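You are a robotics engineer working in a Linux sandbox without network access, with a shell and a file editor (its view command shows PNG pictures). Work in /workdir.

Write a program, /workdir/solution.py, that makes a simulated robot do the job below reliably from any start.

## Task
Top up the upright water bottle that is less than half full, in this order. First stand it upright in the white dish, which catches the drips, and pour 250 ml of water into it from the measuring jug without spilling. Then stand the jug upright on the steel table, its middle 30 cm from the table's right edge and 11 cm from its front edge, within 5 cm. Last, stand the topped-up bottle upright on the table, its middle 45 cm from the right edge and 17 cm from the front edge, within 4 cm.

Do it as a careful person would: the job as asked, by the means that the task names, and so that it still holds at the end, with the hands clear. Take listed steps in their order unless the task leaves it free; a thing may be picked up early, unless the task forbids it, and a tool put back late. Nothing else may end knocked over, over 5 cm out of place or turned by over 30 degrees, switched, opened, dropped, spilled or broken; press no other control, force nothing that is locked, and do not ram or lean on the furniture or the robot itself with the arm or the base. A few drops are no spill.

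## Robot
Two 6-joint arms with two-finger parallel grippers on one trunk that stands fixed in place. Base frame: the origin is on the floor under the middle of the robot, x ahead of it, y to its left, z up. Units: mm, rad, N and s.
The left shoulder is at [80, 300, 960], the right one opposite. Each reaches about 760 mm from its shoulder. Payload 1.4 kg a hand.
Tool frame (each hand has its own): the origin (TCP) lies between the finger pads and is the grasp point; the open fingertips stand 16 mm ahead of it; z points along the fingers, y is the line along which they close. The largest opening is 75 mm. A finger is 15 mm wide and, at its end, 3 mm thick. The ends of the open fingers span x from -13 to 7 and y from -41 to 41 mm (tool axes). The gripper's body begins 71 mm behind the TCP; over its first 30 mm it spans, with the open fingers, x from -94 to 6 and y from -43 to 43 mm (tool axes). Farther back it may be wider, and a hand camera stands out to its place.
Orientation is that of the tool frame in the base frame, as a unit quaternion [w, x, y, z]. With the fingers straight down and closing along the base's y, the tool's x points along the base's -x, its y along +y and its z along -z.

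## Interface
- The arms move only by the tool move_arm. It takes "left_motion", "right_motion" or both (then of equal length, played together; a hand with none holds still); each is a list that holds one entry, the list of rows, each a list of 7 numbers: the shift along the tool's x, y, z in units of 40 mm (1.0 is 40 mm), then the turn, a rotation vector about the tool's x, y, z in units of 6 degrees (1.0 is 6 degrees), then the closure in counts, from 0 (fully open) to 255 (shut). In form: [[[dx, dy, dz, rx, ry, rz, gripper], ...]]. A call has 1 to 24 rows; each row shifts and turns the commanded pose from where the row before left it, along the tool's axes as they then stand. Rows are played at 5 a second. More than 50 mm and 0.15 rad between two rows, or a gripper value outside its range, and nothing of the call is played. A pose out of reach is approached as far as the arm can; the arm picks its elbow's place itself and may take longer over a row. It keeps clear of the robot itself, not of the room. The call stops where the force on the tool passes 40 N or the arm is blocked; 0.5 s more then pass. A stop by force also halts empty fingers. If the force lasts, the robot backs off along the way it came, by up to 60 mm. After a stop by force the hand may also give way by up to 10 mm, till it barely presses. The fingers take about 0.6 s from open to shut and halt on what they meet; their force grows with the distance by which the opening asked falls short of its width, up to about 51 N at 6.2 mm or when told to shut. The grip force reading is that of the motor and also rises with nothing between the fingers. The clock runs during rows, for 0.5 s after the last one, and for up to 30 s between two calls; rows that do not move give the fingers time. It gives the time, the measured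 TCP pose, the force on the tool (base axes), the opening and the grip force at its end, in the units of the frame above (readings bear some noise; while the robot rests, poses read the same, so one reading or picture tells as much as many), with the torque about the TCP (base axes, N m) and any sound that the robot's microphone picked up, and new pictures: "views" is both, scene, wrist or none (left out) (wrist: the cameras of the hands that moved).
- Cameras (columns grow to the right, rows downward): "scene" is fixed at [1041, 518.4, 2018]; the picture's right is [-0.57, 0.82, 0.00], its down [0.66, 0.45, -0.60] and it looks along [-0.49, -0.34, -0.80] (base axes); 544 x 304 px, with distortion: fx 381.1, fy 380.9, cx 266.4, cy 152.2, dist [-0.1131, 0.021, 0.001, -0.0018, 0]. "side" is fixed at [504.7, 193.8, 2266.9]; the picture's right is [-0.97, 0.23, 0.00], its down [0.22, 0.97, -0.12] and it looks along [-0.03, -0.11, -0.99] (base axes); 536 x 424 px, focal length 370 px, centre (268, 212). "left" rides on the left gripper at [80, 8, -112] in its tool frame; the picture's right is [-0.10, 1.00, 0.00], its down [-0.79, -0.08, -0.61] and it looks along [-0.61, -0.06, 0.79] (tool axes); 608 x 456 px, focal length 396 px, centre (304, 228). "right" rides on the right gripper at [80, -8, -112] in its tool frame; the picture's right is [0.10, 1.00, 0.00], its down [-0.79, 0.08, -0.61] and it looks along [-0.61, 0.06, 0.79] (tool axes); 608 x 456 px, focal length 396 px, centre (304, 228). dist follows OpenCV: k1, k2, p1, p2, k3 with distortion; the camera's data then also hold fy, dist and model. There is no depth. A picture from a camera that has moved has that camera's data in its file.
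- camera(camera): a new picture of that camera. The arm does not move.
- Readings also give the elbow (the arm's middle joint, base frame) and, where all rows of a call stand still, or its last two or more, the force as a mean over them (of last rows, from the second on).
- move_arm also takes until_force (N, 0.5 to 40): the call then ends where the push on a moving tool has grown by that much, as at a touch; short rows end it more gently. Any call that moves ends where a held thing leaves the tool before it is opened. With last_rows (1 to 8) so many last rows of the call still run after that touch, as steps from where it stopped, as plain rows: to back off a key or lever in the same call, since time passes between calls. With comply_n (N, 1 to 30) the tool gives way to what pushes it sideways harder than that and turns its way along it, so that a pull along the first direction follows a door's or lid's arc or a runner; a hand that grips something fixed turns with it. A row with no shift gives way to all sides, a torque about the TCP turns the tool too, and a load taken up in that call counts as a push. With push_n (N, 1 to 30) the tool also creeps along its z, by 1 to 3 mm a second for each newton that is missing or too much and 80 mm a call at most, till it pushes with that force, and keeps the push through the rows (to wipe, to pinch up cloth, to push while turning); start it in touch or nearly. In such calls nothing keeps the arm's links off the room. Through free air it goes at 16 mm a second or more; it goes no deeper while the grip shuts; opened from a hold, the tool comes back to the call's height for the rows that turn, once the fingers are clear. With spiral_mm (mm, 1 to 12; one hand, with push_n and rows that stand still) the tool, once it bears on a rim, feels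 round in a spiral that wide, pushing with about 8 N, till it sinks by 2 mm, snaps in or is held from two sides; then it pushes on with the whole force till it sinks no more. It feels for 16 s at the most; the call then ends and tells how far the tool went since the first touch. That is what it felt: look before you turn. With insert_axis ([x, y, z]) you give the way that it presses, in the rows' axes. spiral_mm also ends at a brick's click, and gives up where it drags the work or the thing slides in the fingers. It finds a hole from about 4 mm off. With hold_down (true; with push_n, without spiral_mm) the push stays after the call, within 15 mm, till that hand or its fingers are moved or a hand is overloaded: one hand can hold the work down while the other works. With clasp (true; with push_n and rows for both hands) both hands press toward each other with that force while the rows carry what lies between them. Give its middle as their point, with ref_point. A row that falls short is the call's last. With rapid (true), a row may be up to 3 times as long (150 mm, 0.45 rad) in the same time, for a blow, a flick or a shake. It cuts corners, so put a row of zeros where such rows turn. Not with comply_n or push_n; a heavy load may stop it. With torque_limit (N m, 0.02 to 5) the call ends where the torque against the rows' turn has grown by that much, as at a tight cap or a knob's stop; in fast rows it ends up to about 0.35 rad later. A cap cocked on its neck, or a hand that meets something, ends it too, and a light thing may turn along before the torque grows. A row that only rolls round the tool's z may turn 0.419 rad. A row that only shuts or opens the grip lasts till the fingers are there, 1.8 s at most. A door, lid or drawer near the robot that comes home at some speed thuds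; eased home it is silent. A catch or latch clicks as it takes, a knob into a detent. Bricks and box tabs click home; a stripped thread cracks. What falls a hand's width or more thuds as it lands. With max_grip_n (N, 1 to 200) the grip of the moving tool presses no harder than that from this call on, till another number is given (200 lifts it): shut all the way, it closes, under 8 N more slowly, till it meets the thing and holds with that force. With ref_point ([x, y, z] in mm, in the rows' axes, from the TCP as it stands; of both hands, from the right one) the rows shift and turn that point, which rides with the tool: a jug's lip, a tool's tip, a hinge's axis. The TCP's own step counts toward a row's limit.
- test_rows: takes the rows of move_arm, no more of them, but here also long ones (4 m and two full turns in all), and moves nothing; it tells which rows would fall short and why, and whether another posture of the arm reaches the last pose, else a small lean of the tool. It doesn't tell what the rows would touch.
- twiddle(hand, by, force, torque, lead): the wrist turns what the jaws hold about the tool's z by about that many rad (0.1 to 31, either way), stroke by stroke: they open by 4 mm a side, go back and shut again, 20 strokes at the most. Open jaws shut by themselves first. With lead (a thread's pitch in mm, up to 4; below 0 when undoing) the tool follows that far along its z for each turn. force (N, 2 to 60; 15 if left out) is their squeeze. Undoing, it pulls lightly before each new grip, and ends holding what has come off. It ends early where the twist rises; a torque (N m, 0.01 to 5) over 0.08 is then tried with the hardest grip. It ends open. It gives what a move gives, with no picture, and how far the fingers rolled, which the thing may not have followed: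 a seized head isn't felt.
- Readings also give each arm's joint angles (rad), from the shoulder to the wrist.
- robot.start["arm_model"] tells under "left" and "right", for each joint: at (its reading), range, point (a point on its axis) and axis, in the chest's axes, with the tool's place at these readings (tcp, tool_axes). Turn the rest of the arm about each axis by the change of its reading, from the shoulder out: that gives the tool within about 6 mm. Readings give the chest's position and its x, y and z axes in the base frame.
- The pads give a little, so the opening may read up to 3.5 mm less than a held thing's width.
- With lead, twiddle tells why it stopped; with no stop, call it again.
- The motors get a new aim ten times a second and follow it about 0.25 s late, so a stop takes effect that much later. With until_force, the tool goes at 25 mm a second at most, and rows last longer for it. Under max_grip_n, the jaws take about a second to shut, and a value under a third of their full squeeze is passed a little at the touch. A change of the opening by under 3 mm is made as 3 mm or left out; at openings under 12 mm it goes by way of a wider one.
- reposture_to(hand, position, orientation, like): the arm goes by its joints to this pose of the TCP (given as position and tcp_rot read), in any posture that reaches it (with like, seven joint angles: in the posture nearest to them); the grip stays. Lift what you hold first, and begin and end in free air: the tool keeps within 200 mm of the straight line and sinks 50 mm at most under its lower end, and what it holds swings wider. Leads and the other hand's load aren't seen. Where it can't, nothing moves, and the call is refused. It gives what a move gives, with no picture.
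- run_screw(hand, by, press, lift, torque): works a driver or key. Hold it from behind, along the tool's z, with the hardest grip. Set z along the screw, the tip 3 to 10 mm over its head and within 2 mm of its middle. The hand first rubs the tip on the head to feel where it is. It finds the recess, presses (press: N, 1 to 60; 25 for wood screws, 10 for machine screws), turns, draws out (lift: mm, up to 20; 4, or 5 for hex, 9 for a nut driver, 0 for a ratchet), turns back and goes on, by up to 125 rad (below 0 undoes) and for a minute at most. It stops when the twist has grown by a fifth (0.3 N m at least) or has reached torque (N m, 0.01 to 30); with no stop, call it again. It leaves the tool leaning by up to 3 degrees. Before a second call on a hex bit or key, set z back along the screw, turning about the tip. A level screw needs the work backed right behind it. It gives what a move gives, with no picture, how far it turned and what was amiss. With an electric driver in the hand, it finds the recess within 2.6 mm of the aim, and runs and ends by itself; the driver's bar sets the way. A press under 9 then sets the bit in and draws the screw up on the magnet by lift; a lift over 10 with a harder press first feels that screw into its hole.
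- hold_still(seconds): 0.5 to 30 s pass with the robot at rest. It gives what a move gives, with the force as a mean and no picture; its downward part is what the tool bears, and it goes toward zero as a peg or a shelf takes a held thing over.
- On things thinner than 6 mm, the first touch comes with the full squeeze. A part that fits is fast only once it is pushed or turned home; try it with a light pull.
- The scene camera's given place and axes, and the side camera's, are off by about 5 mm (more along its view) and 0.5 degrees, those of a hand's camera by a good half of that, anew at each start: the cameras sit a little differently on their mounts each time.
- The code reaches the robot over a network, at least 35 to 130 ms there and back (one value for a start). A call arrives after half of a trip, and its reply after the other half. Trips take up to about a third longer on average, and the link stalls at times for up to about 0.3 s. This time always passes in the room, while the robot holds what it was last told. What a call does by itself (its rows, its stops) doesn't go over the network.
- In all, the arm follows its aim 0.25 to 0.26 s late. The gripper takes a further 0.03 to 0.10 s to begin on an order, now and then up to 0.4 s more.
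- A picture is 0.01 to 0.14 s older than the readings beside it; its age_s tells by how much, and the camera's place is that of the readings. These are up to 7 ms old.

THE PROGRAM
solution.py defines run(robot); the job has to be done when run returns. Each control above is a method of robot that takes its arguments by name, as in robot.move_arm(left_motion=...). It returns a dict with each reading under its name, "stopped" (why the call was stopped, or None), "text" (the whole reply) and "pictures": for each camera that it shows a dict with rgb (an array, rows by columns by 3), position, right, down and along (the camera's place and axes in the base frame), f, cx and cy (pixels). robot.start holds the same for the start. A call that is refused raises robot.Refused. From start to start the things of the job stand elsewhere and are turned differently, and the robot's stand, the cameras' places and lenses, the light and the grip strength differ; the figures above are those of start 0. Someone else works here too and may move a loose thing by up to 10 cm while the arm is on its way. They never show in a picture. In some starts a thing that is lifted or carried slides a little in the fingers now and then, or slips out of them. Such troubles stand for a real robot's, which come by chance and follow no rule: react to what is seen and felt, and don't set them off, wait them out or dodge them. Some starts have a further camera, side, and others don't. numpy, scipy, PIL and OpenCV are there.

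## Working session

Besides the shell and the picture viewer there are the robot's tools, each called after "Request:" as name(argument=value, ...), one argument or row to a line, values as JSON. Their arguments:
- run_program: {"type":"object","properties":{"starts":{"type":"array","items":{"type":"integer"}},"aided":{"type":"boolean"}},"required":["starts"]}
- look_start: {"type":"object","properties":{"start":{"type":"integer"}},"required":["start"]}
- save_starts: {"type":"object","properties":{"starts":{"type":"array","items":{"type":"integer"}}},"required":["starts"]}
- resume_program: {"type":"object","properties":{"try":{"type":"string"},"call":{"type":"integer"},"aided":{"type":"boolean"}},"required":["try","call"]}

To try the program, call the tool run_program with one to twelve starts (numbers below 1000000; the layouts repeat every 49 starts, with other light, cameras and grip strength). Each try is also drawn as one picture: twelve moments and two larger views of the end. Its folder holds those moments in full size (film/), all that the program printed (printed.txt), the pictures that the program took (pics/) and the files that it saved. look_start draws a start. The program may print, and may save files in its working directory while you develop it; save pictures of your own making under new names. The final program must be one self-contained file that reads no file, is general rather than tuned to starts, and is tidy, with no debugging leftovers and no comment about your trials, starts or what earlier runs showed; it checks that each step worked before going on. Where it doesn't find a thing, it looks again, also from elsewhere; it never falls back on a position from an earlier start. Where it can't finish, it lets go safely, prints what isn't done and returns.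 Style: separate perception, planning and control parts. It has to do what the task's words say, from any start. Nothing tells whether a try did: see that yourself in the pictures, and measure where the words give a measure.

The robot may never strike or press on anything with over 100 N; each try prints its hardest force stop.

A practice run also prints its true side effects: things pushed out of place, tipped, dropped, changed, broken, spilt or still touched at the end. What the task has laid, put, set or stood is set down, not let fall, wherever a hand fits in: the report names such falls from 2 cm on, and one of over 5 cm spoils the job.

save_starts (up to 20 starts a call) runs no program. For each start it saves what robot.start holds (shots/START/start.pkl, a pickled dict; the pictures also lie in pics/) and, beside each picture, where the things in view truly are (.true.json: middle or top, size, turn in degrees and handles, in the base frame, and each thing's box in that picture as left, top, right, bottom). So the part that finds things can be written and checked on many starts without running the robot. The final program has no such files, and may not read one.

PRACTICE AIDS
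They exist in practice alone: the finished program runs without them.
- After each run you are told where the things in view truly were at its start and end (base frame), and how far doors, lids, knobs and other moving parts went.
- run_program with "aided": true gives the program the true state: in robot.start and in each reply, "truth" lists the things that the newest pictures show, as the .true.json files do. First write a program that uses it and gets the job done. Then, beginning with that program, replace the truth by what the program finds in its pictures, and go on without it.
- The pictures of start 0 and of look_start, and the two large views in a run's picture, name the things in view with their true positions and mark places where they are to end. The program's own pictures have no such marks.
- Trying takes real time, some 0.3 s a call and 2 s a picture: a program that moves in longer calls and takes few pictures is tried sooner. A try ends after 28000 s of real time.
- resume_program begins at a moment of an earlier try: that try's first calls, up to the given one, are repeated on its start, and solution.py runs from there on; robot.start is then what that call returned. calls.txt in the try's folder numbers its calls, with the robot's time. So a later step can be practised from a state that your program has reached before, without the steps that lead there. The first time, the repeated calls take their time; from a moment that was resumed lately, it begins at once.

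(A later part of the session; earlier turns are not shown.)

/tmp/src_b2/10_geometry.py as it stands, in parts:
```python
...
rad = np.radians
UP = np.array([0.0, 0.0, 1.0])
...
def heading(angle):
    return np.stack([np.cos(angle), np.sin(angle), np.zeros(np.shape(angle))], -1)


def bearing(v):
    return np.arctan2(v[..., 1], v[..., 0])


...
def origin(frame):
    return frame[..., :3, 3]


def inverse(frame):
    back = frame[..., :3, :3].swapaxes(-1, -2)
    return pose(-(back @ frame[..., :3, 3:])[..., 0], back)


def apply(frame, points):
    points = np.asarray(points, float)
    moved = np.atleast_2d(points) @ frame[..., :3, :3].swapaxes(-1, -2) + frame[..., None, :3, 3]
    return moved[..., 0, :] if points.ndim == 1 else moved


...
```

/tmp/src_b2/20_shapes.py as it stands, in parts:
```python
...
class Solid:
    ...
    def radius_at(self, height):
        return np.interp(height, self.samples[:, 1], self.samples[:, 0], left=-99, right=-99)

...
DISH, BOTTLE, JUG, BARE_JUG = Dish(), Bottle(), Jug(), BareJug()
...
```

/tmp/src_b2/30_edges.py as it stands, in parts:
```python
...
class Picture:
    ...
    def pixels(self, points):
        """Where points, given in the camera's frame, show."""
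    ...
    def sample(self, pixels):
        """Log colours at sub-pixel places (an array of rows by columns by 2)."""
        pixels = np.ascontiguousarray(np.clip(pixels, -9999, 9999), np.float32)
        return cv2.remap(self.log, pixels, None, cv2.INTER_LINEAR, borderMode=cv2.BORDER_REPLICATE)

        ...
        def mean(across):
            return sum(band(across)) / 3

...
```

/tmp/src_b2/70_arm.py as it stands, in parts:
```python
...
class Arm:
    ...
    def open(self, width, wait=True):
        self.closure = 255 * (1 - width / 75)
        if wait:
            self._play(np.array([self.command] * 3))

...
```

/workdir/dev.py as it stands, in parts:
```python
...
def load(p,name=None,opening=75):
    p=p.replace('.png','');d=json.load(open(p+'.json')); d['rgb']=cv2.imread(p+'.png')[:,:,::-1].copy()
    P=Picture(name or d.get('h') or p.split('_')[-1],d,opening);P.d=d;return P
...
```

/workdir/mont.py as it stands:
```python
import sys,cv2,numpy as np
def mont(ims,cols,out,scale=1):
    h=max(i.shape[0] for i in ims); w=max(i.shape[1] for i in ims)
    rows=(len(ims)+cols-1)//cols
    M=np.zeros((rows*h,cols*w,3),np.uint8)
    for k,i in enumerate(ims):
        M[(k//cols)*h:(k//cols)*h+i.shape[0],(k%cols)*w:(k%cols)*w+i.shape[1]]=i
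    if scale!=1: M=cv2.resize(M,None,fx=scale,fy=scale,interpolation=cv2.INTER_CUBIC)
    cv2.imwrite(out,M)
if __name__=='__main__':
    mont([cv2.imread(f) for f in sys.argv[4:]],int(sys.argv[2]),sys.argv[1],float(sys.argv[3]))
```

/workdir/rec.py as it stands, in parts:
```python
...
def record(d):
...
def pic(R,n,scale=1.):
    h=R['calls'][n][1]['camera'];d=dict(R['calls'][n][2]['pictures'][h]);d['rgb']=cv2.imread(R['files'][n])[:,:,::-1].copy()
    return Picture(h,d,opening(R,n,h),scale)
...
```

View /workdir/v/b.png

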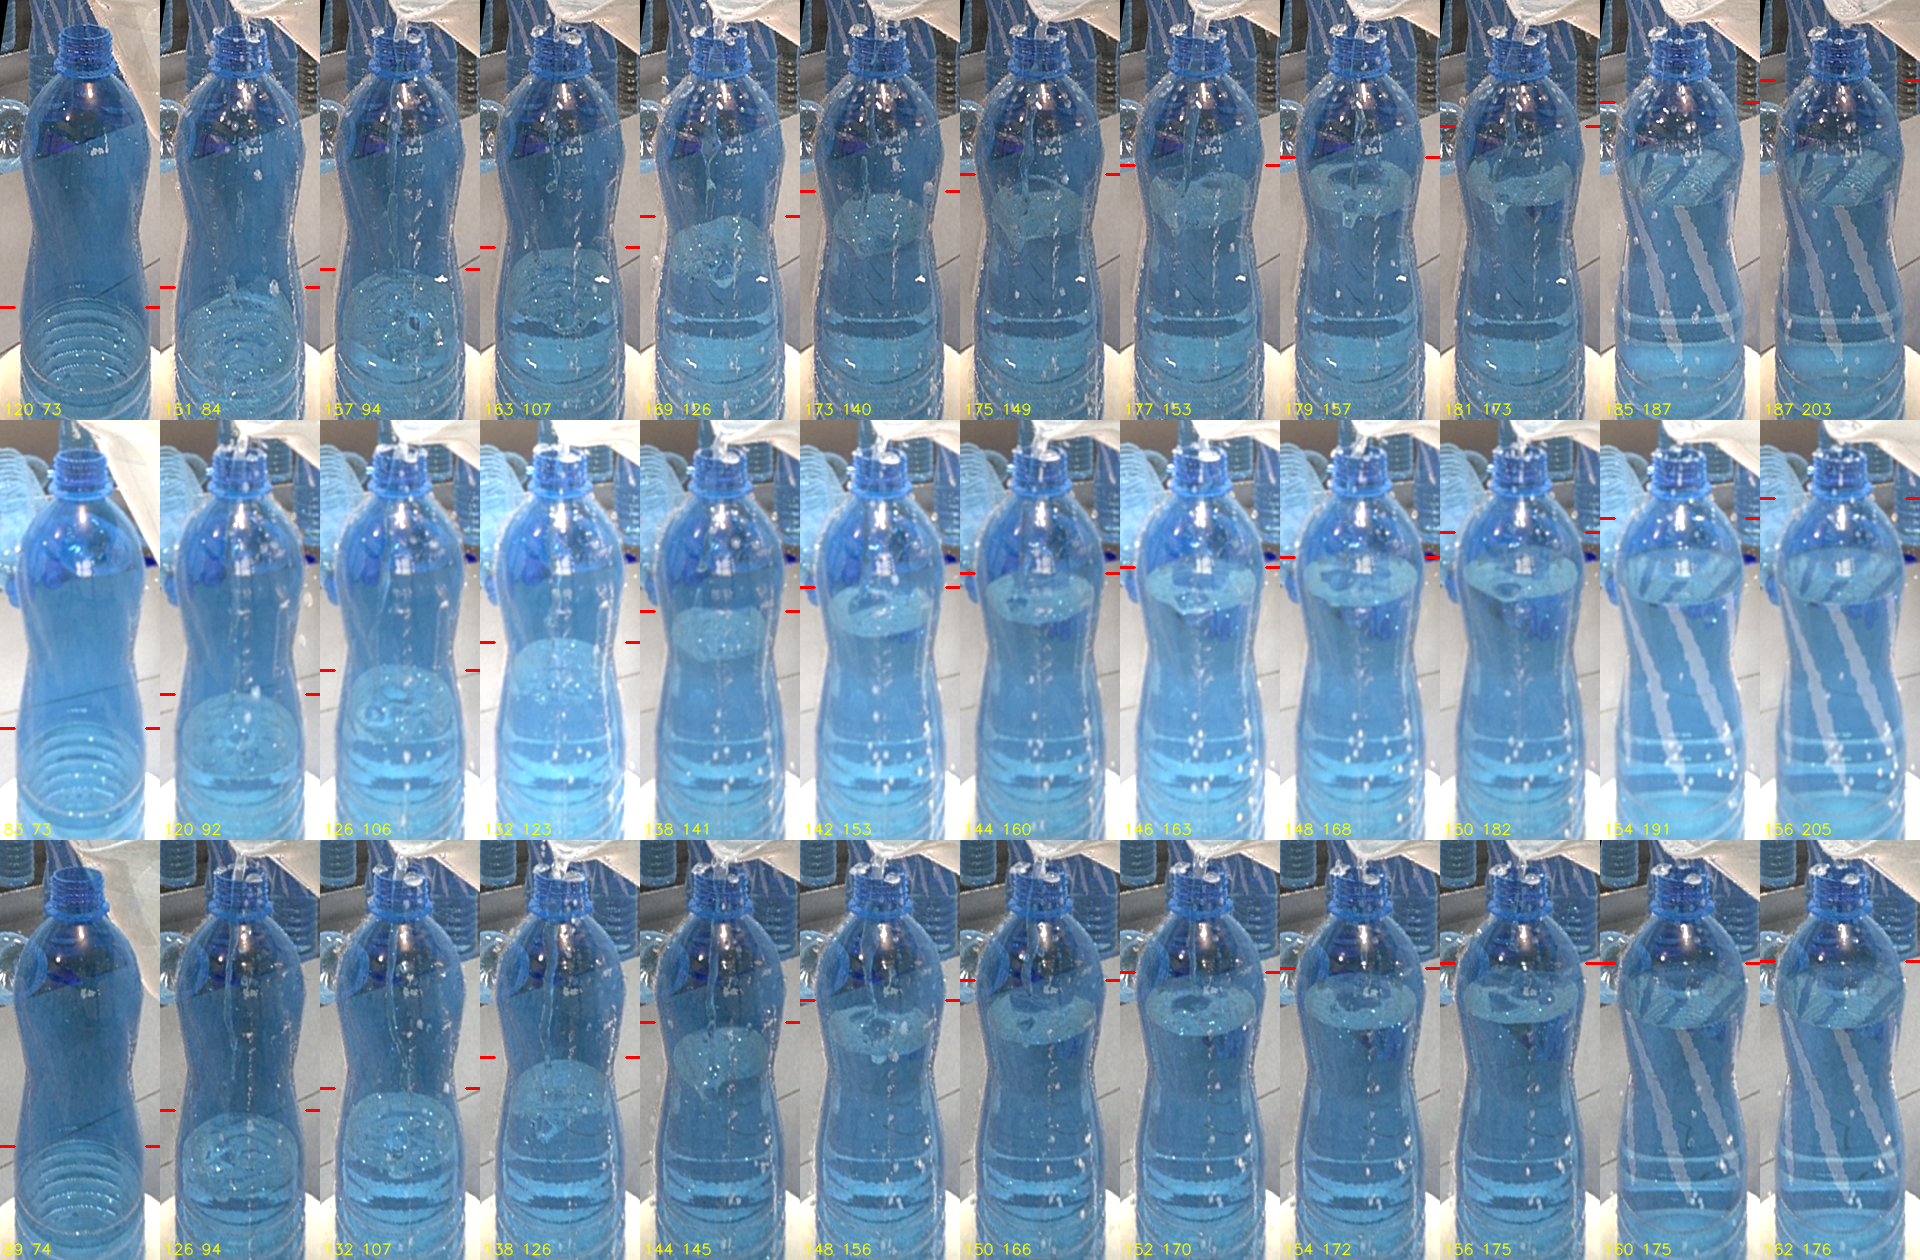

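View /workdir/v/a.png

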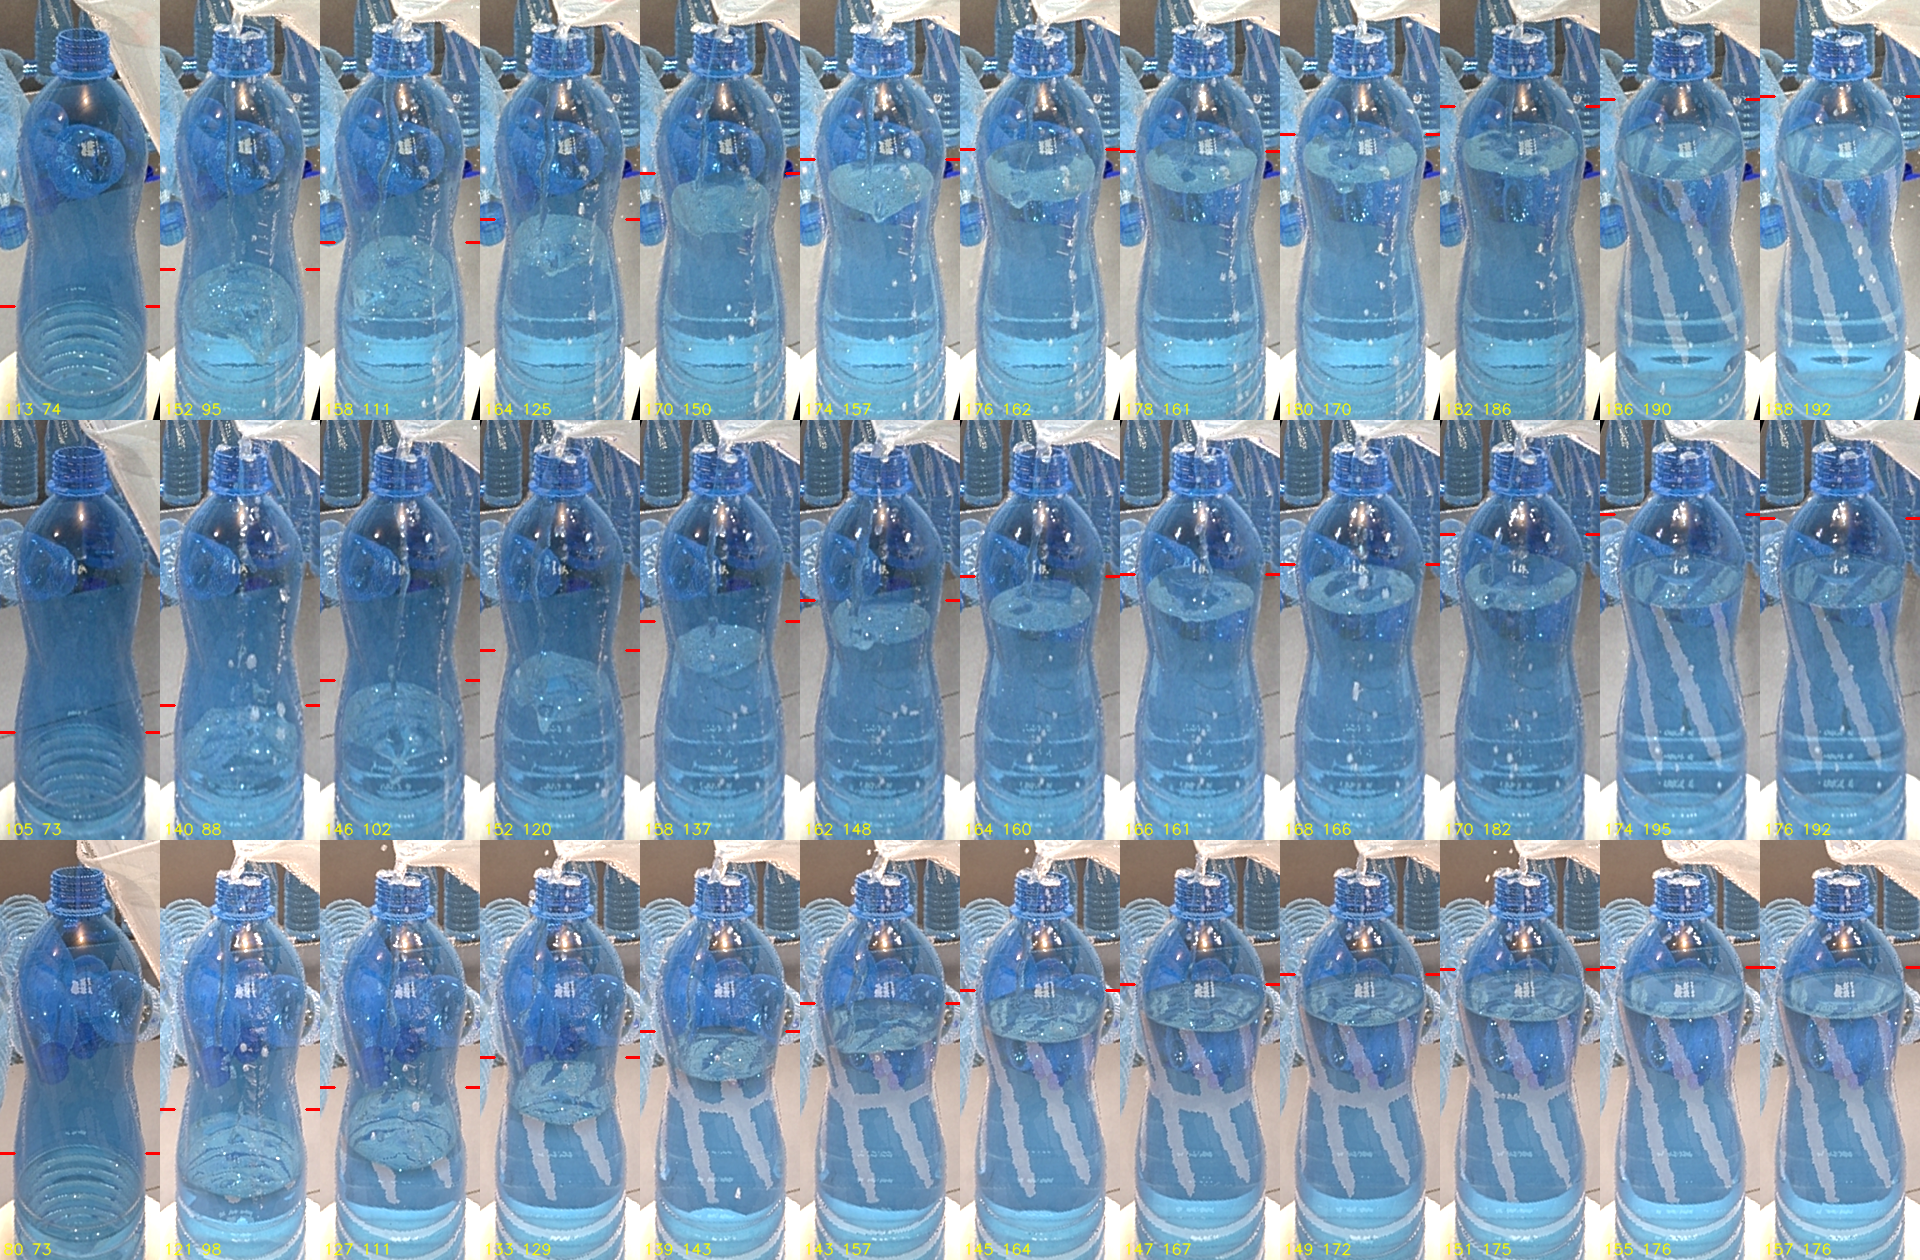

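```bash
cd /workdir && cat > t46.py <<'E'
"cache the pour pictures as samples on far and near arcs"
from rec import *
LEV=np.arange(12.,212.);ARC=rad(np.arange(-70,71,5))
def arcs(F):
    eye=origin(inverse(F));r=BOTTLE.radius_at(LEV)-1.5
    return [apply(F,heading(bearing(eye)+k*np.pi+ARC)*r[:,None,None]+LEV[:,None,None]*UP) for k in (1,0)]
D={}
for d in sys.argv[1:]:
    R=record('runs/'+d);ns=[n for n,E in R['est'].items() if E['where'].startswith('_look')]
    refs=[n for n,E in R['est'].items() if E['where'].startswith('_approach')]
    if not ns:continue
    ref=refs[0];ns=[n for n in ns if len(refs)<2 or n<refs[1]]
    E=R['est'][ref];F=inverse(E['cam'])@E['poses']['bottle'];A=arcs(F);P0=pic(R,ref);out=[]
    for n in [ref]+ns:
        P=pic(R,n);ex=np.median((P.log-P0.log)[::4,::4][P.clear[::4,::4]],0)
        out.append(np.array([P.sample(P.pixels(a))-ex for a in A]))
    D[d]=dict(ns=[ref]+ns,S=np.array(out),F=F,old=[R['est'][n]['level'] for n in [ref]+ns])
pickle.dump(D,open('/tmp/t46.pkl','wb'))
E
cat > t47.py <<'E'
from dev import *
D=pickle.load(open('/tmp/t46.pkl','rb'));LEV=np.arange(12.,212.)
def steps(x,w=4):return cv2.filter2D(np.ascontiguousarray(x,np.float32),-1,np.r_[np.ones(w),0,-np.ones(w)][:,None]/w,borderType=cv2.BORDER_REPLICATE)
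rows=[]
for d,e in D.items():
    S=e['S'][-24:];S0=e['S'][0];ims=[]
    for name,ch in (('rg',np.array([.5,.5,0])),('g-b',np.array([0,1.5,-1.5]))):
        X=S@ch;X0=S0@ch;c=.12
        for k,(arc,sign,diff) in enumerate([(0,1,1),(0,1,0),(1,-1,1),(1,-1,0)]):
            M=np.array([np.clip(sign*steps(x[arc]-diff*X0[arc]),-c,c).mean(1) for x in X]).T/c
            M=np.pad(M,((0,0),(24-M.shape[1],0)))
            im=cv2.resize(np.uint8(np.clip(M[::-1][:150]*300,0,255)),None,fx=9,fy=1.5,interpolation=cv2.INTER_NEAREST)
            cv2.putText(im,f"{d[-7:]} {name} {['far d','far','near d','near'][k]}",(2,12),0,.42,255,1,cv2.LINE_AA);ims.append(np.pad(im,3,constant_values=128))
    rows.append(np.hstack(ims))
cv2.imwrite('v/a.png',np.vstack(rows))
E
export OMP_NUM_THREADS=1 OPENBLAS_NUM_THREADS=1; timeout 400 python3 t46.py 019_start{28,35,14,5,50,21,23} 017_start1 && python3 t47.py
```

```text
(no output)
```

View /workdir/v/a.png

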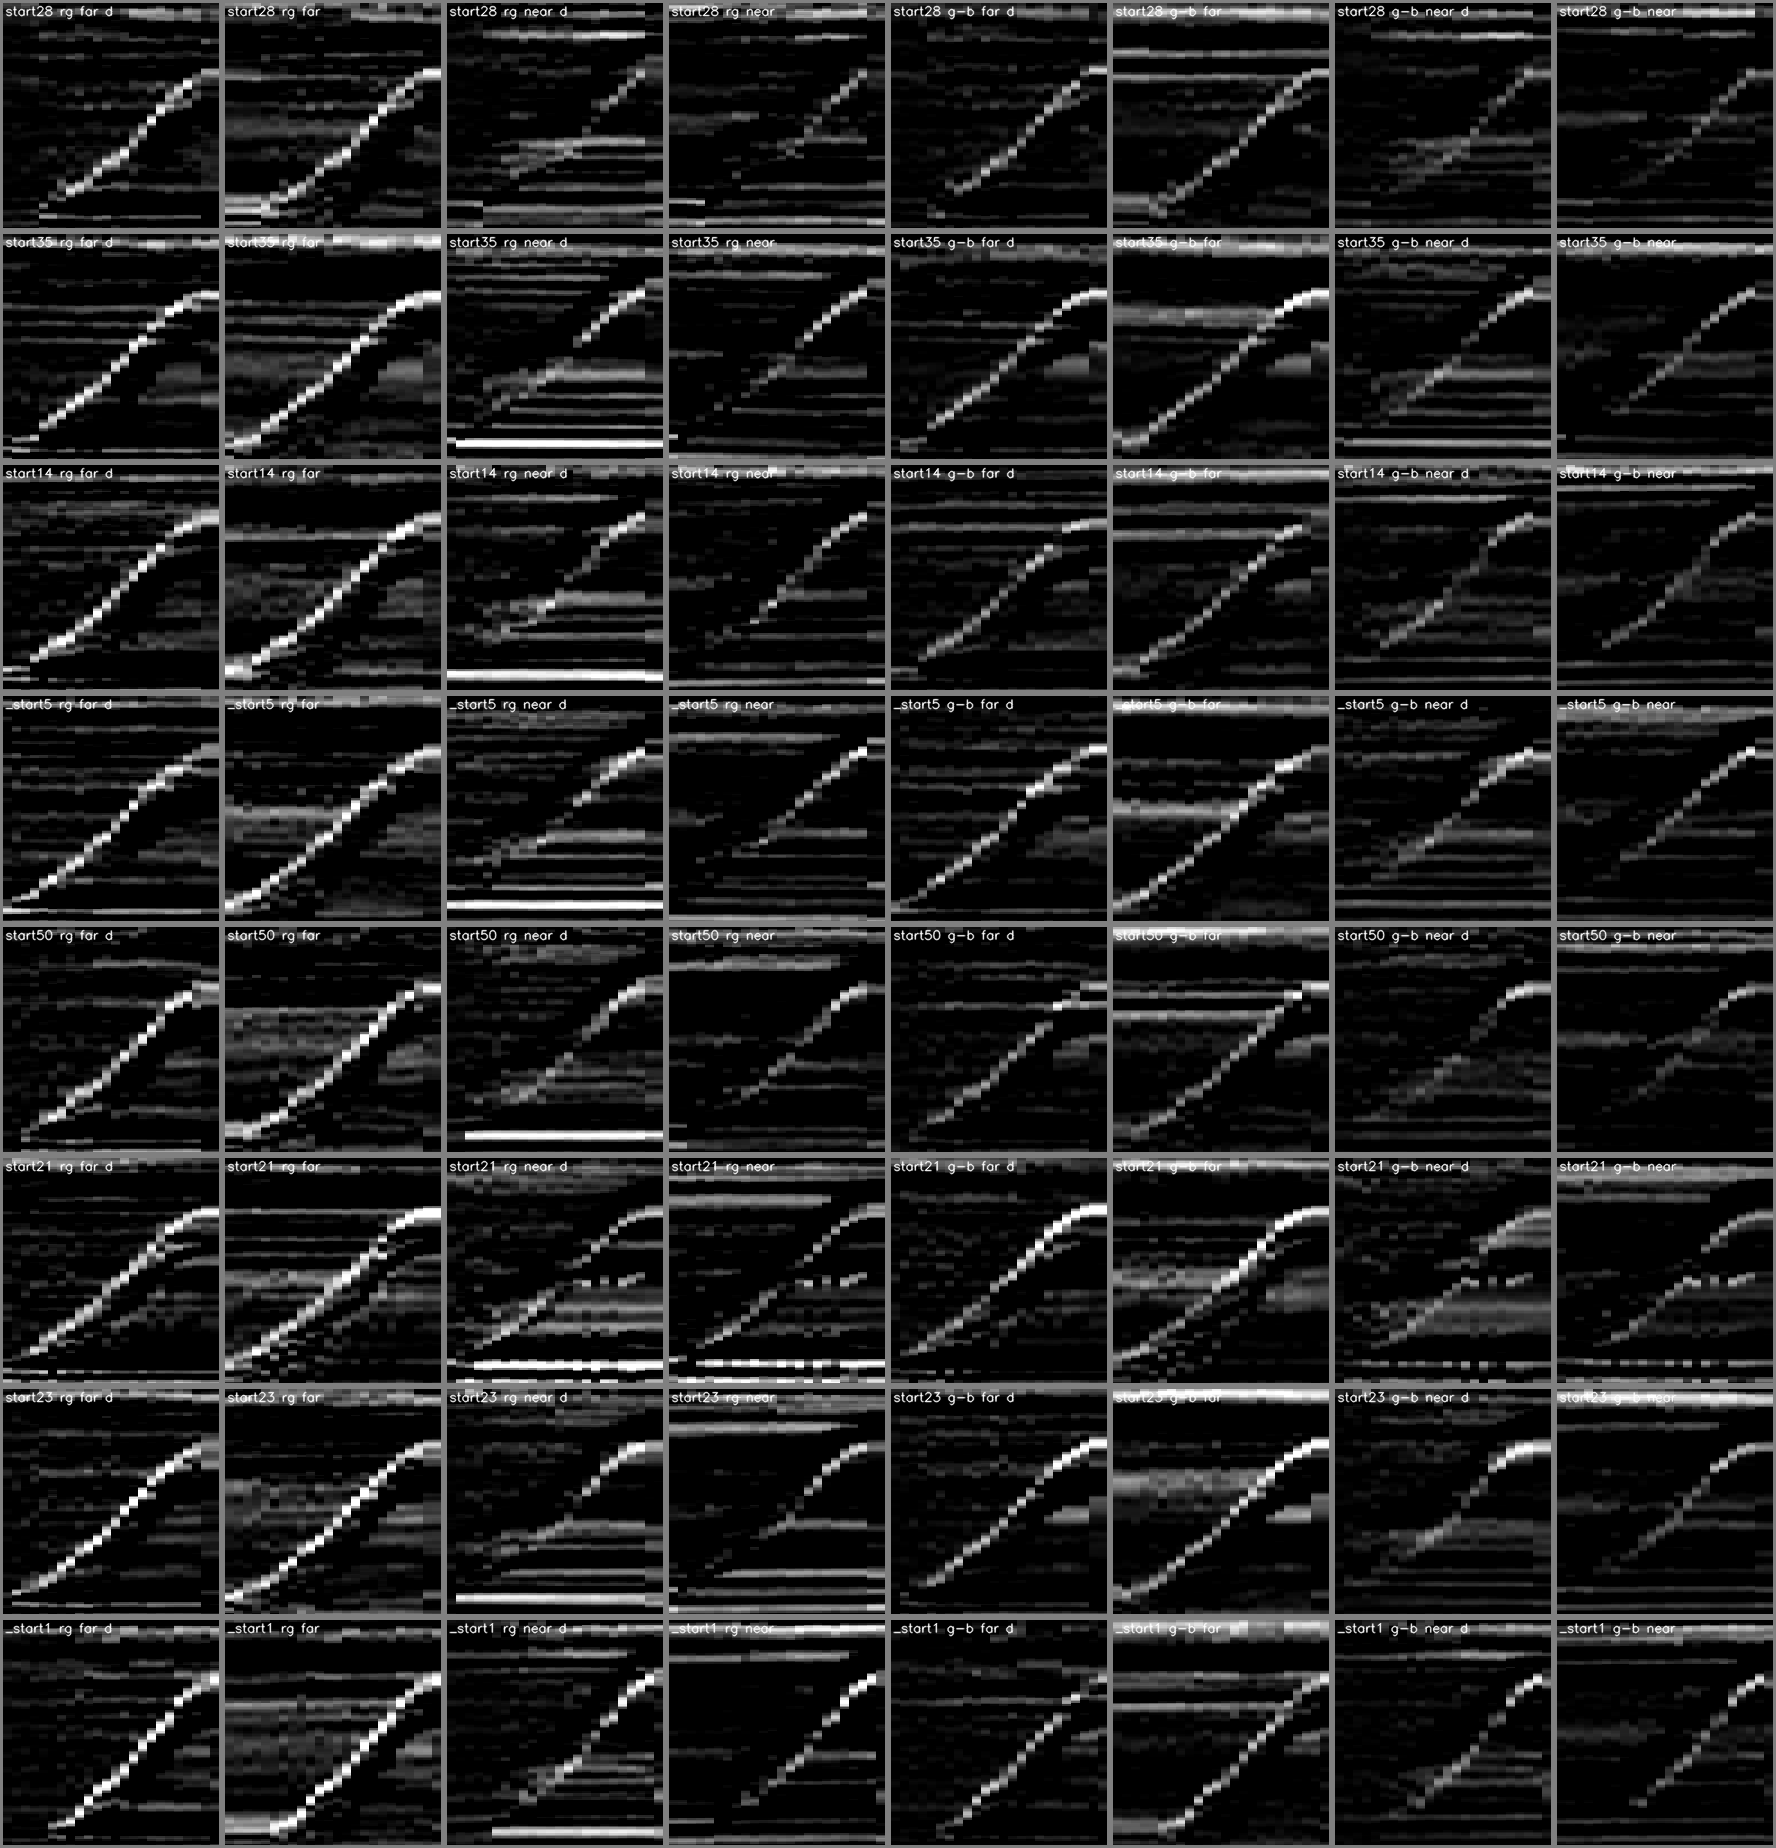

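```bash
cd /workdir; wc -l src/*; cat src/00_head* src/10_geometry* src/20_shapes*
```

```text
    27 src/00_head.py
   206 src/10_geometry.py
   224 src/20_shapes.py
   288 src/30_edges.py
   221 src/50_world.py
   204 src/55_lookout.py
   418 src/60_plan.py
   118 src/70_arm.py
   190 src/80_skills.py
   140 src/85_pour.py
   211 src/90_job.py
  2247 total
"""Tops up the part-filled water bottle with 250 ml from the measuring jug.

Perception fits the contours of the dish, the bottle, the jug and the table to the pictures of
the hand cameras, and one filter estimates their places together with the errors of both arms.
Planning picks views, grips, places and routes from that estimate. Control moves the soft arms,
pours by the water level seen in the bottle, and checks each step before it takes the next.
Units: mm, rad, N, s and ml.
"""
from collections import Counter, namedtuple

import cv2
import numpy as np
from scipy.linalg import block_diag
from scipy.spatial.transform import Rotation

HANDS = ("left", "right")
AMOUNT = 250.0
JUG_GOAL, JUG_LEEWAY = np.array([110.0, 300.0, 0.0]), 50.0  # from the table's front right corner
BOTTLE_GOAL, BOTTLE_LEEWAY = np.array([170.0, 450.0, 0.0]), 40.0
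DISH_LEEWAY = 50.0
RANDOM = np.random.default_rng(0)


class Setback(Exception):
    """A step did not work out; the job looks again and plans anew."""


# ======================================================================================
# Geometry (poses are 4 by 4 frames, or arrays of them)
# ======================================================================================

rad = np.radians
UP = np.array([0.0, 0.0, 1.0])


def norm(v):
    return np.sqrt(np.einsum("...c,...c->...", v, v))


def unit(v):
    v = np.asarray(v, float)
    return v / (norm(v)[..., None] + 1e-12)


def wrap(angle):
    return (angle + np.pi) % (2 * np.pi) - np.pi


def heading(angle):
    return np.stack([np.cos(angle), np.sin(angle), np.zeros(np.shape(angle))], -1)


def bearing(v):
    return np.arctan2(v[..., 1], v[..., 0])


def skew(v):
    return np.cross(np.eye(3), np.asarray(v)[..., None, :])


def rotation(vector):
    angle = norm(np.asarray(vector, float))[..., None, None]
    cross = skew(unit(vector))
    return np.eye(3) + np.sin(angle) * cross + (1 - np.cos(angle)) * cross @ cross


def nearest_rotation(matrix):
    u, _, vt = np.linalg.svd(matrix)
    return u @ vt


def pose(position=(0, 0, 0), axes=np.eye(3)):
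    result = np.zeros(np.broadcast_shapes(np.shape(position)[:-1], np.shape(axes)[:-2]) + (4, 4))
    result[..., :3, :3], result[..., :3, 3], result[..., 3, 3] = axes, position, 1
    return result


def origin(frame):
    return frame[..., :3, 3]


def inverse(frame):
    back = frame[..., :3, :3].swapaxes(-1, -2)
    return pose(-(back @ frame[..., :3, 3:])[..., 0], back)


def apply(frame, points):
    points = np.asarray(points, float)
    moved = np.atleast_2d(points) @ frame[..., :3, :3].swapaxes(-1, -2) + frame[..., None, :3, 3]
    return moved[..., 0, :] if points.ndim == 1 else moved


def shifted(frame, shift):
    return pose(origin(frame) + shift, frame[..., :3, :3])


def nudged(frame, step):
    """The frame after a shift (3 numbers) and a turn (3 numbers) along its own axes."""
    return frame @ pose(step[..., :3], rotation(step[..., 3:]))


def step_between(a, b):
    """The step for which nudged(a, step) is b."""
    change = inverse(a) @ b
    turn = Rotation.from_matrix(change[..., :3, :3].reshape(-1, 3, 3)).as_rotvec()
    return np.concatenate([origin(change), turn.reshape(origin(change).shape)], -1)


def line_between(a, b, count):
    """So many poses on the straight way from a to b, without a itself."""
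    shares = np.arange(1, count + 1)[:, None] / count
    return nudged(a[..., None, :, :], step_between(a, b)[..., None, :] * shares)


def adjoint(frame):
    """Turns a small step along the frame's own axes into one along the outer axes."""
    axes = frame[:3, :3]
    return np.block([[axes, skew(origin(frame)) @ axes], [np.zeros((3, 3)), axes]])


def standing(position, yaw=0.0):
    return pose(position, rotation(np.multiply.outer(yaw, UP)))


def yaw_of(frame):
    return bearing(frame[..., :3, 0])


def tilt_of(frame):
    return np.arccos(np.clip(frame[..., 2, 2], -1, 1))


def apart(a, b):
    """The level distance between two points."""
    return norm((a - b)[..., :2])


def tool_pose(position, azimuth, pitch):
    """A tool that points toward the azimuth, dips by the pitch and closes level."""
    return standing(position, azimuth) @ pose(axes=rotation(np.multiply.outer(pitch + np.pi / 2, (0, 1, 0))))


def combinations(*choices):
    """For each list of choices, its value in every combination with the others."""
    return [grid.ravel() for grid in np.meshgrid(*choices, indexing="ij")]


def lattice(xs, ys, zs=(0,)):
    return np.stack(combinations(xs, ys, zs), 1).astype(float)


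def disc(radius, spacing):
    """The points of a level grid within a circle, the middle first."""
    steps = spacing * np.arange(-(radius // spacing), radius // spacing + 1)
    points = lattice(steps, steps)
    return points[np.argsort(norm(points))[:(norm(points) < radius).sum()]]


def circle(radius, height, count):
    """Points of a level circle, with their outward directions."""
    outward = heading(np.arange(count) * 2 * np.pi / count)
    return outward * radius + UP * height, outward


def resampled(line, spacing):
    """Evenly spaced points of a polyline, with its directions there."""
    line = np.asarray(line, float)
    length = np.r_[0, np.cumsum(norm(np.diff(line, axis=0)))]
    at = np.linspace(0, length[-1], int(length[-1] / spacing) + 2)
    points = np.stack([np.interp(at, length, column) for column in line.T], 1)
    return points, unit(np.gradient(points, axis=0))


class Chain:
    """The joints of one arm. A posture is six joint angles."""
    JOINTS = [0, 1, 3, 4, 5, 6]
    STIFFNESS = np.array([80, 80, 80, 10, 10, 10]) * 1e3  # N mm for each rad
    LEAST_ELBOW = 0.5

    def __init__(self, model, chest):
        def column(key):
            return np.array(model[key], float)[self.JOINTS]

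        self.zero = column("at")
        self.low, self.high = column("range").T
        self.low[2] = self.LEAST_ELBOW - 0.06
        self.points, self.axes = apply(chest, column("point")), unit(column("axis") @ chest[:3, :3].T)
        self.tool = chest @ pose(model["tcp"], nearest_rotation(np.transpose(model["tool_axes"])))
        self.screws = np.zeros((6, 4, 4))
        self.screws[:, :3, :3], self.screws[:, :3, 3] = skew(self.axes), np.cross(self.points, self.axes)

    def forward(self, posture):
        """The tool's pose, and a point and the direction of each joint's axis."""
        angles = (posture - self.zero)[..., None, None]
        moves = np.eye(4) + np.sin(angles) * self.screws + (1 - np.cos(angles)) * (self.screws @ self.screws)
        for k in range(1, 6):
            moves[..., k, :, :] = moves[..., k - 1, :, :] @ moves[..., k, :, :]
        turns = moves[..., :3, :3]
        return (moves[..., 5, :, :] @ self.tool, (turns @ self.points[..., None])[..., 0] + origin(moves),
                (turns @ self.axes[..., None])[..., 0])

    def solve(self, tools):
        """The postures for these tool poses, joint ranges aside, and by how much they miss."""
        posture = np.broadcast_to([0, 0.4, 1.5, 0.2, np.pi / 2, 0], tools.shape[:-2] + (6,)).copy()
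        wrist = apply(tools, (-43, 0, -200))
        turn = bearing(wrist - self.points[0]) - bearing(self.points[3] - self.points[0])
        posture[..., 0] = self.zero[0] + turn * self.axes[0, 2]
        for count in range(12):
            tool, points, axes = self.forward(posture)
            twist = np.cross(tool[..., :3, :3], tools[..., :3, :3], axis=-2).sum(-1) / 2
            error = np.concatenate([origin(tools) - origin(tool), 200 * twist], -1)
            if norm(error).max() < 0.02:
                break
            rows = np.concatenate([np.cross(axes, origin(tool)[..., None, :] - points), 200 * axes], -1)
            rows[..., 2, :] *= (posture[..., 2:3] > self.LEAST_ELBOW) | (count < 8)
            step = np.linalg.solve(rows @ rows.swapaxes(-1, -2) + 25 * np.eye(6), rows @ error[..., None])[..., 0]
            posture += step / np.maximum(np.abs(step).max(-1, keepdims=True) / 0.6, 1)
            posture[..., 2] = np.maximum(posture[..., 2], self.LEAST_ELBOW)
        return posture, norm(error)

    def margin(self, posture):
        """How far a posture is from the joints' limits, and from having the wrist over the shoulder."""
        links = np.diff(self.points[:4], axis=0) @ (heading(self.zero[0]) + 1j * UP)
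        bends = np.cumsum((posture - self.zero)[..., :3] * (0, 1, 1), -1)
        reach = (links * np.exp(-1j * bends)).real.sum(-1)
        return np.minimum(np.minimum(posture - self.low, self.high - posture).min(-1), (reach - 60) / 400)

    def sag(self, posture, centre):
        """How far each joint gives way to 1 N that hangs at this point of the tool."""
        tool, points, axes = self.forward(posture)
        return np.cross(axes, origin(tool @ pose(centre))[..., None, :] - points)[..., 2] / self.STIFFNESS


# ======================================================================================
# Perception: the shapes of the things (origin in the middle of the foot, z up)
# ======================================================================================

EDGE, BRIGHT, BLUE, RIDGE, GLINT = range(5)  # how a contour shows in a picture


def labelled(points, normals, kind):
    """A contour: its points, their outward normals across the line of sight, and their kinds."""
    return points, normals, np.full(len(points), kind)


def curve_contour(eye, points, directions, outward, kind):
    normals = unit(np.cross(points - eye, directions))
    normals *= np.where((normals * outward).sum(1) < 0, -1, 1)[:, None]
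    return labelled(points, normals, kind)


def ring_contour(eye, radius, height, count, kind):
    points, outward = circle(radius, height, count)
    return curve_contour(eye, points, np.cross(UP, outward), outward, kind)


def joined(*contours):
    return [np.concatenate(column) for column in zip(*contours)]


def chosen(contour, keep):
    return [column[keep] for column in contour]


class Solid:
    """A body of revolution, given by (radius, height) pairs from the foot up."""
    HULL = ()  # upright cylinders (x, radius, bottom, top) that enclose the whole thing
    BLUENESS = (-0.6, 0.35)  # the range of log(blue / red) in its middle
    BESIDE = np.array([-8.0, -5.0, 5.0, 8.0])  # pixels outward of its contour, where no edge should be
    ROUND = True

    def __init__(self, profile, spacing):
        self.samples, directions = resampled(profile, spacing)
        self.slopes = -directions[:, 0] / np.maximum(directions[:, 1], 1e-3)
        self.axis = np.outer(np.linspace(0.1, 0.85, 12) * profile[-1][1], UP)
        self.skin = np.concatenate([circle(radius, height, radius // 7 + 1)[0] + (x, 0, 0)
                                    for x, radius, bottom, top in self.HULL
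                                    for height in np.linspace(bottom, top, (top - bottom) // 70 + 2)])

    def radius_at(self, height):
        return np.interp(height, self.samples[:, 1], self.samples[:, 0], left=-99, right=-99)

    def distance(self, points):
        x, radius, bottom, top = np.transpose(self.HULL)
        beside = np.hypot(points[..., :1] - x, points[..., 1:2]) - radius
        beyond = np.maximum(bottom - points[..., 2:], points[..., 2:] - top)
        return box_distance(np.stack([beside, beyond], -1)).min(-1)

    def covers(self, eye, points, margin, in_front=True):
        """Whether the lines of sight to the points pass through the body."""
        rays = points - eye
        radii, heights = self.samples.T
        rise = np.where(np.abs(rays[:, 2:]) < 1e-6, 1e-6, rays[:, 2:])
        nearest = -(rays[:, :2] @ eye[:2])[:, None] / (rays[:, :2] ** 2).sum(1, keepdims=True)
        reach = np.c_[(heights - eye[2]) / rise, nearest]
        limits = np.c_[np.broadcast_to(radii, (len(rays), len(radii))), self.radius_at(eye[2] + nearest * rise)]
        inside = (norm(eye[:2] + reach[..., None] * rays[:, None, :2]) < limits + margin) & (reach > 0)
        return (inside & (reach < 1) if in_front else inside).any(1)

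    def silhouette(self, eye, kind):
        radii, heights = self.samples.T
        cosine = (radii - self.slopes * (eye[2] - heights)) / max(norm(eye[:2]), 1e-3)
        keep = np.tile(np.abs(cosine) < 1, 2)
        half = np.arccos(np.clip(cosine, -1, 1))
        outward = heading(bearing(eye) + np.r_[half, -half])[:, :2]
        points = np.c_[outward * np.tile(radii, 2)[:, None], np.tile(heights, 2)][keep]
        return labelled(points, unit(np.c_[outward, np.tile(self.slopes, 2)])[keep], kind)

    def outer(self, eye, *contours):
        """Those contour points that stand against the background."""
        contour = joined(*contours)
        return chosen(contour, ~self.covers(eye, contour[0], -0.4, in_front=False))


def box_distance(excess):
    """The signed distance to a box, from how far a point lies outside it along each axis."""
    return norm(np.maximum(excess, 0)) + np.minimum(excess.max(-1), 0)


class Dish(Solid):
    HULL = [(0, 61, 0, 41)]
    FLOOR = np.array([0.0, 0.0, 4.0])
    RIM, SLANT = (57.0, 41.0), 0.2  # radius and height
    SLACK = 22.0  # between its wall and a bottle in its middle

    def __init__(self):
        super().__init__([(50.7, 0), (58.5, 38)], 5)

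    def contours(self, eye):
        return joined(ring_contour(eye, 61.2, 40, 64, BRIGHT),
                      self.outer(eye, self.silhouette(eye, EDGE), ring_contour(eye, 50.7, 0, 28, EDGE)))


class Bottle(Solid):
    HULL = [(0, 32, 0, 195), (0, 16, 195, 233)]
    BLUENESS, BESIDE = (0.05, 3), np.array([5.0, 8.0])
    MOUTH = np.array([0.0, 0.0, 232.5])
    WALL, EMPTY_WEIGHT = 1.5, 0.25

    def __init__(self):
        super().__init__([(28.3, 1.5), (31.7, 6.5), (31.9, 48), (31.6, 86), (31.2, 98), (29.6, 110),
                          (27.6, 122), (25.4, 134), (26.5, 146), (29.1, 158), (31.4, 170), (31.3, 182),
                          (28.5, 192), (22.5, 200), (17.6, 206), (12.2, 211), (12.9, 220), (12.6, 232)], 4)
        self.levels = np.arange(3.0, 232.0)
        self.volumes = np.cumsum(np.pi * (self.radius_at(self.levels) - self.WALL) ** 2) / 1000

    def volume(self, level):
        return np.interp(level, self.levels, self.volumes)

    def level(self, volume):
        return np.interp(volume, self.volumes, self.levels)

    def contours(self, eye):
        return self.outer(eye, self.silhouette(eye, BLUE), ring_contour(eye, 28.3, 1.2, 36, BLUE),
                          ring_contour(eye, 12.6, 232.5, 32, BLUE))


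class BareJug(Solid):
    """The jug without its spout and handle, for as long as their direction is unknown."""
    HULL = [(0, 105, 0, 145)]
    HEIGHT, SLANT, SPOUT = 144.8, 0.0675, 0.0
    RIM = (58.0, HEIGHT - 2)

    def __init__(self):
        super().__init__([(50.6, 1.7), (59.9, 139.3)], 7)
        angles = np.linspace(-np.pi, np.pi, 361)
        spout = self.SPOUT * np.exp(-np.abs(angles / 0.3) ** 1.93)
        rim = heading(angles) * (58.6 + spout)[:, None] + UP * self.HEIGHT
        self.rim, self.front_rim = resampled(rim, 4.5), resampled(rim[160:201], 4.5)
        heights = np.r_[8:112:7, 112:143:3][:, None]
        radii = 50.5 + self.SLANT * heights + spout * np.clip((heights - 122) / 22.8, 0, 1) ** 1.2
        self.wall = heading(angles) * radii[..., None] + UP * heights[..., None]
        self.wall_normals = unit(np.cross(np.gradient(self.wall, axis=1), np.gradient(self.wall, axis=0)))

    def contours(self, eye):
        points, directions = self.rim
        rim = curve_contour(eye, points, directions, points * (1, 1, 0), RIDGE)
        facing = (self.wall_normals * (self.wall - eye)).sum(-1)
        grazed = np.nonzero(facing[:, 1:] * facing[:, :-1] < 0)
        return joined(rim, self.outer(eye, labelled(self.wall[grazed], self.wall_normals[grazed], EDGE),
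                                      ring_contour(eye, 50.6, 1.7, 48, EDGE)))


class Jug(BareJug):
    """x points to the spout; the handle's bar stands on the other side."""
    HULL = [(0, 56, 0, 75), (0, 60, 75, 145), (60, 11, 125, 145), (-93, 12, 28, 136), (-72, 12, 122, 137)]
    SPOUT, EMPTY_WEIGHT, ROUND = 11.6, 1.0, False
    MIDDLE = np.array([-8.0, 0.0, 0.0])
    LIP = np.array([70.3, 0.0, BareJug.HEIGHT])
    FRONT = np.array([LIP, (58.7, 0, 122), (50.6, 0, 0)])  # the wall under the lip

    def __init__(self):
        super().__init__()
        self.bar = resampled([(-60, 0, 129.6), (-84.5, 0, 131), (-93, 0, 127.4), (-96.4, 0, 119), (-93, 0, 32)], 5)
        self.tilts = rad(np.arange(0, 96, 2))
        self.capacities = np.array([self._capacity(tilt) for tilt in self.tilts])

    def _capacity(self, tilt):
        x, z, _ = lattice(np.arange(-59, 60, 2), np.arange(5, 145, 2)).T
        widths = 2 * np.sqrt(np.maximum((47.4 + self.SLANT * z) ** 2 - x ** 2, 0))
        depths = (self.LIP[2] - z) * np.cos(tilt) - (self.LIP[0] - x) * np.sin(tilt)
        return (widths * np.clip(depths / 2 + 0.5, 0, 1)).sum() * 4 / 1000

    def capacity(self, tilt):
        """How much it holds at this tilt."""
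        return np.interp(tilt, self.tilts, self.capacities)

    def brimming_tilt(self, volume):
        return np.interp(-volume, -self.capacities, self.tilts)

    def bar_sides(self, eye):
        """The bar's middle line, the direction across it as seen, and the way to its contour."""
        points, directions = self.bar
        across = unit(np.cross(points - eye, directions))
        axes = np.array([5.6, 11.3, 5.6])
        return points, across, axes ** 2 * across / norm(axes * across)[..., None]

    def contours(self, eye):
        points, across, reach = self.bar_sides(eye)
        bar = joined(labelled(points + reach, across, EDGE), labelled(points - reach, -across, EDGE))
        return joined(super().contours(eye), chosen(bar, ~self.covers(eye, bar[0], 1)))


class TableTop:
    """The origin is the front right corner. The front edge and a seam near the right edge glint."""
    BESIDE, ROUND = Solid.BESIDE, False

    def __init__(self, width):
        lines = [((0, 0), (0, width), GLINT), ((0, 38), (250, 38), GLINT), ((0, 0), (210, 0), EDGE)]
        self.lines = [(*resampled(np.c_[(start, end), (0, 0)], 6), kind) for start, end, kind in lines]

    def contours(self, eye):
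        return joined(*(curve_contour(eye, points, directions, np.cross(directions, UP), kind)
                        for points, directions, kind in self.lines))


class Balls:
    """An arm, as far as it hides things."""

    def __init__(self, centres, radii):
        self.centres, self.radii = centres, radii

    def covers(self, eye, points, margin):
        return (self.sight_gaps(eye, points) < margin).any(-1)

    def sight_gaps(self, eye, points):
        """By how much each line of sight misses each ball."""
        rays, centres = (points - eye)[..., None, :], self.centres - eye[..., None, :]
        shares = np.clip((rays * centres).sum(-1) / norm(rays) ** 2, 0, 1)
        return norm(rays * shares[..., None] - centres) - self.radii


TABLE, CORNER = TableTop(1200), TableTop(250)
DISH, BOTTLE, JUG, BARE_JUG = Dish(), Bottle(), Jug(), BareJug()
WATER_WEIGHT = 0.00981  # N for each ml
```

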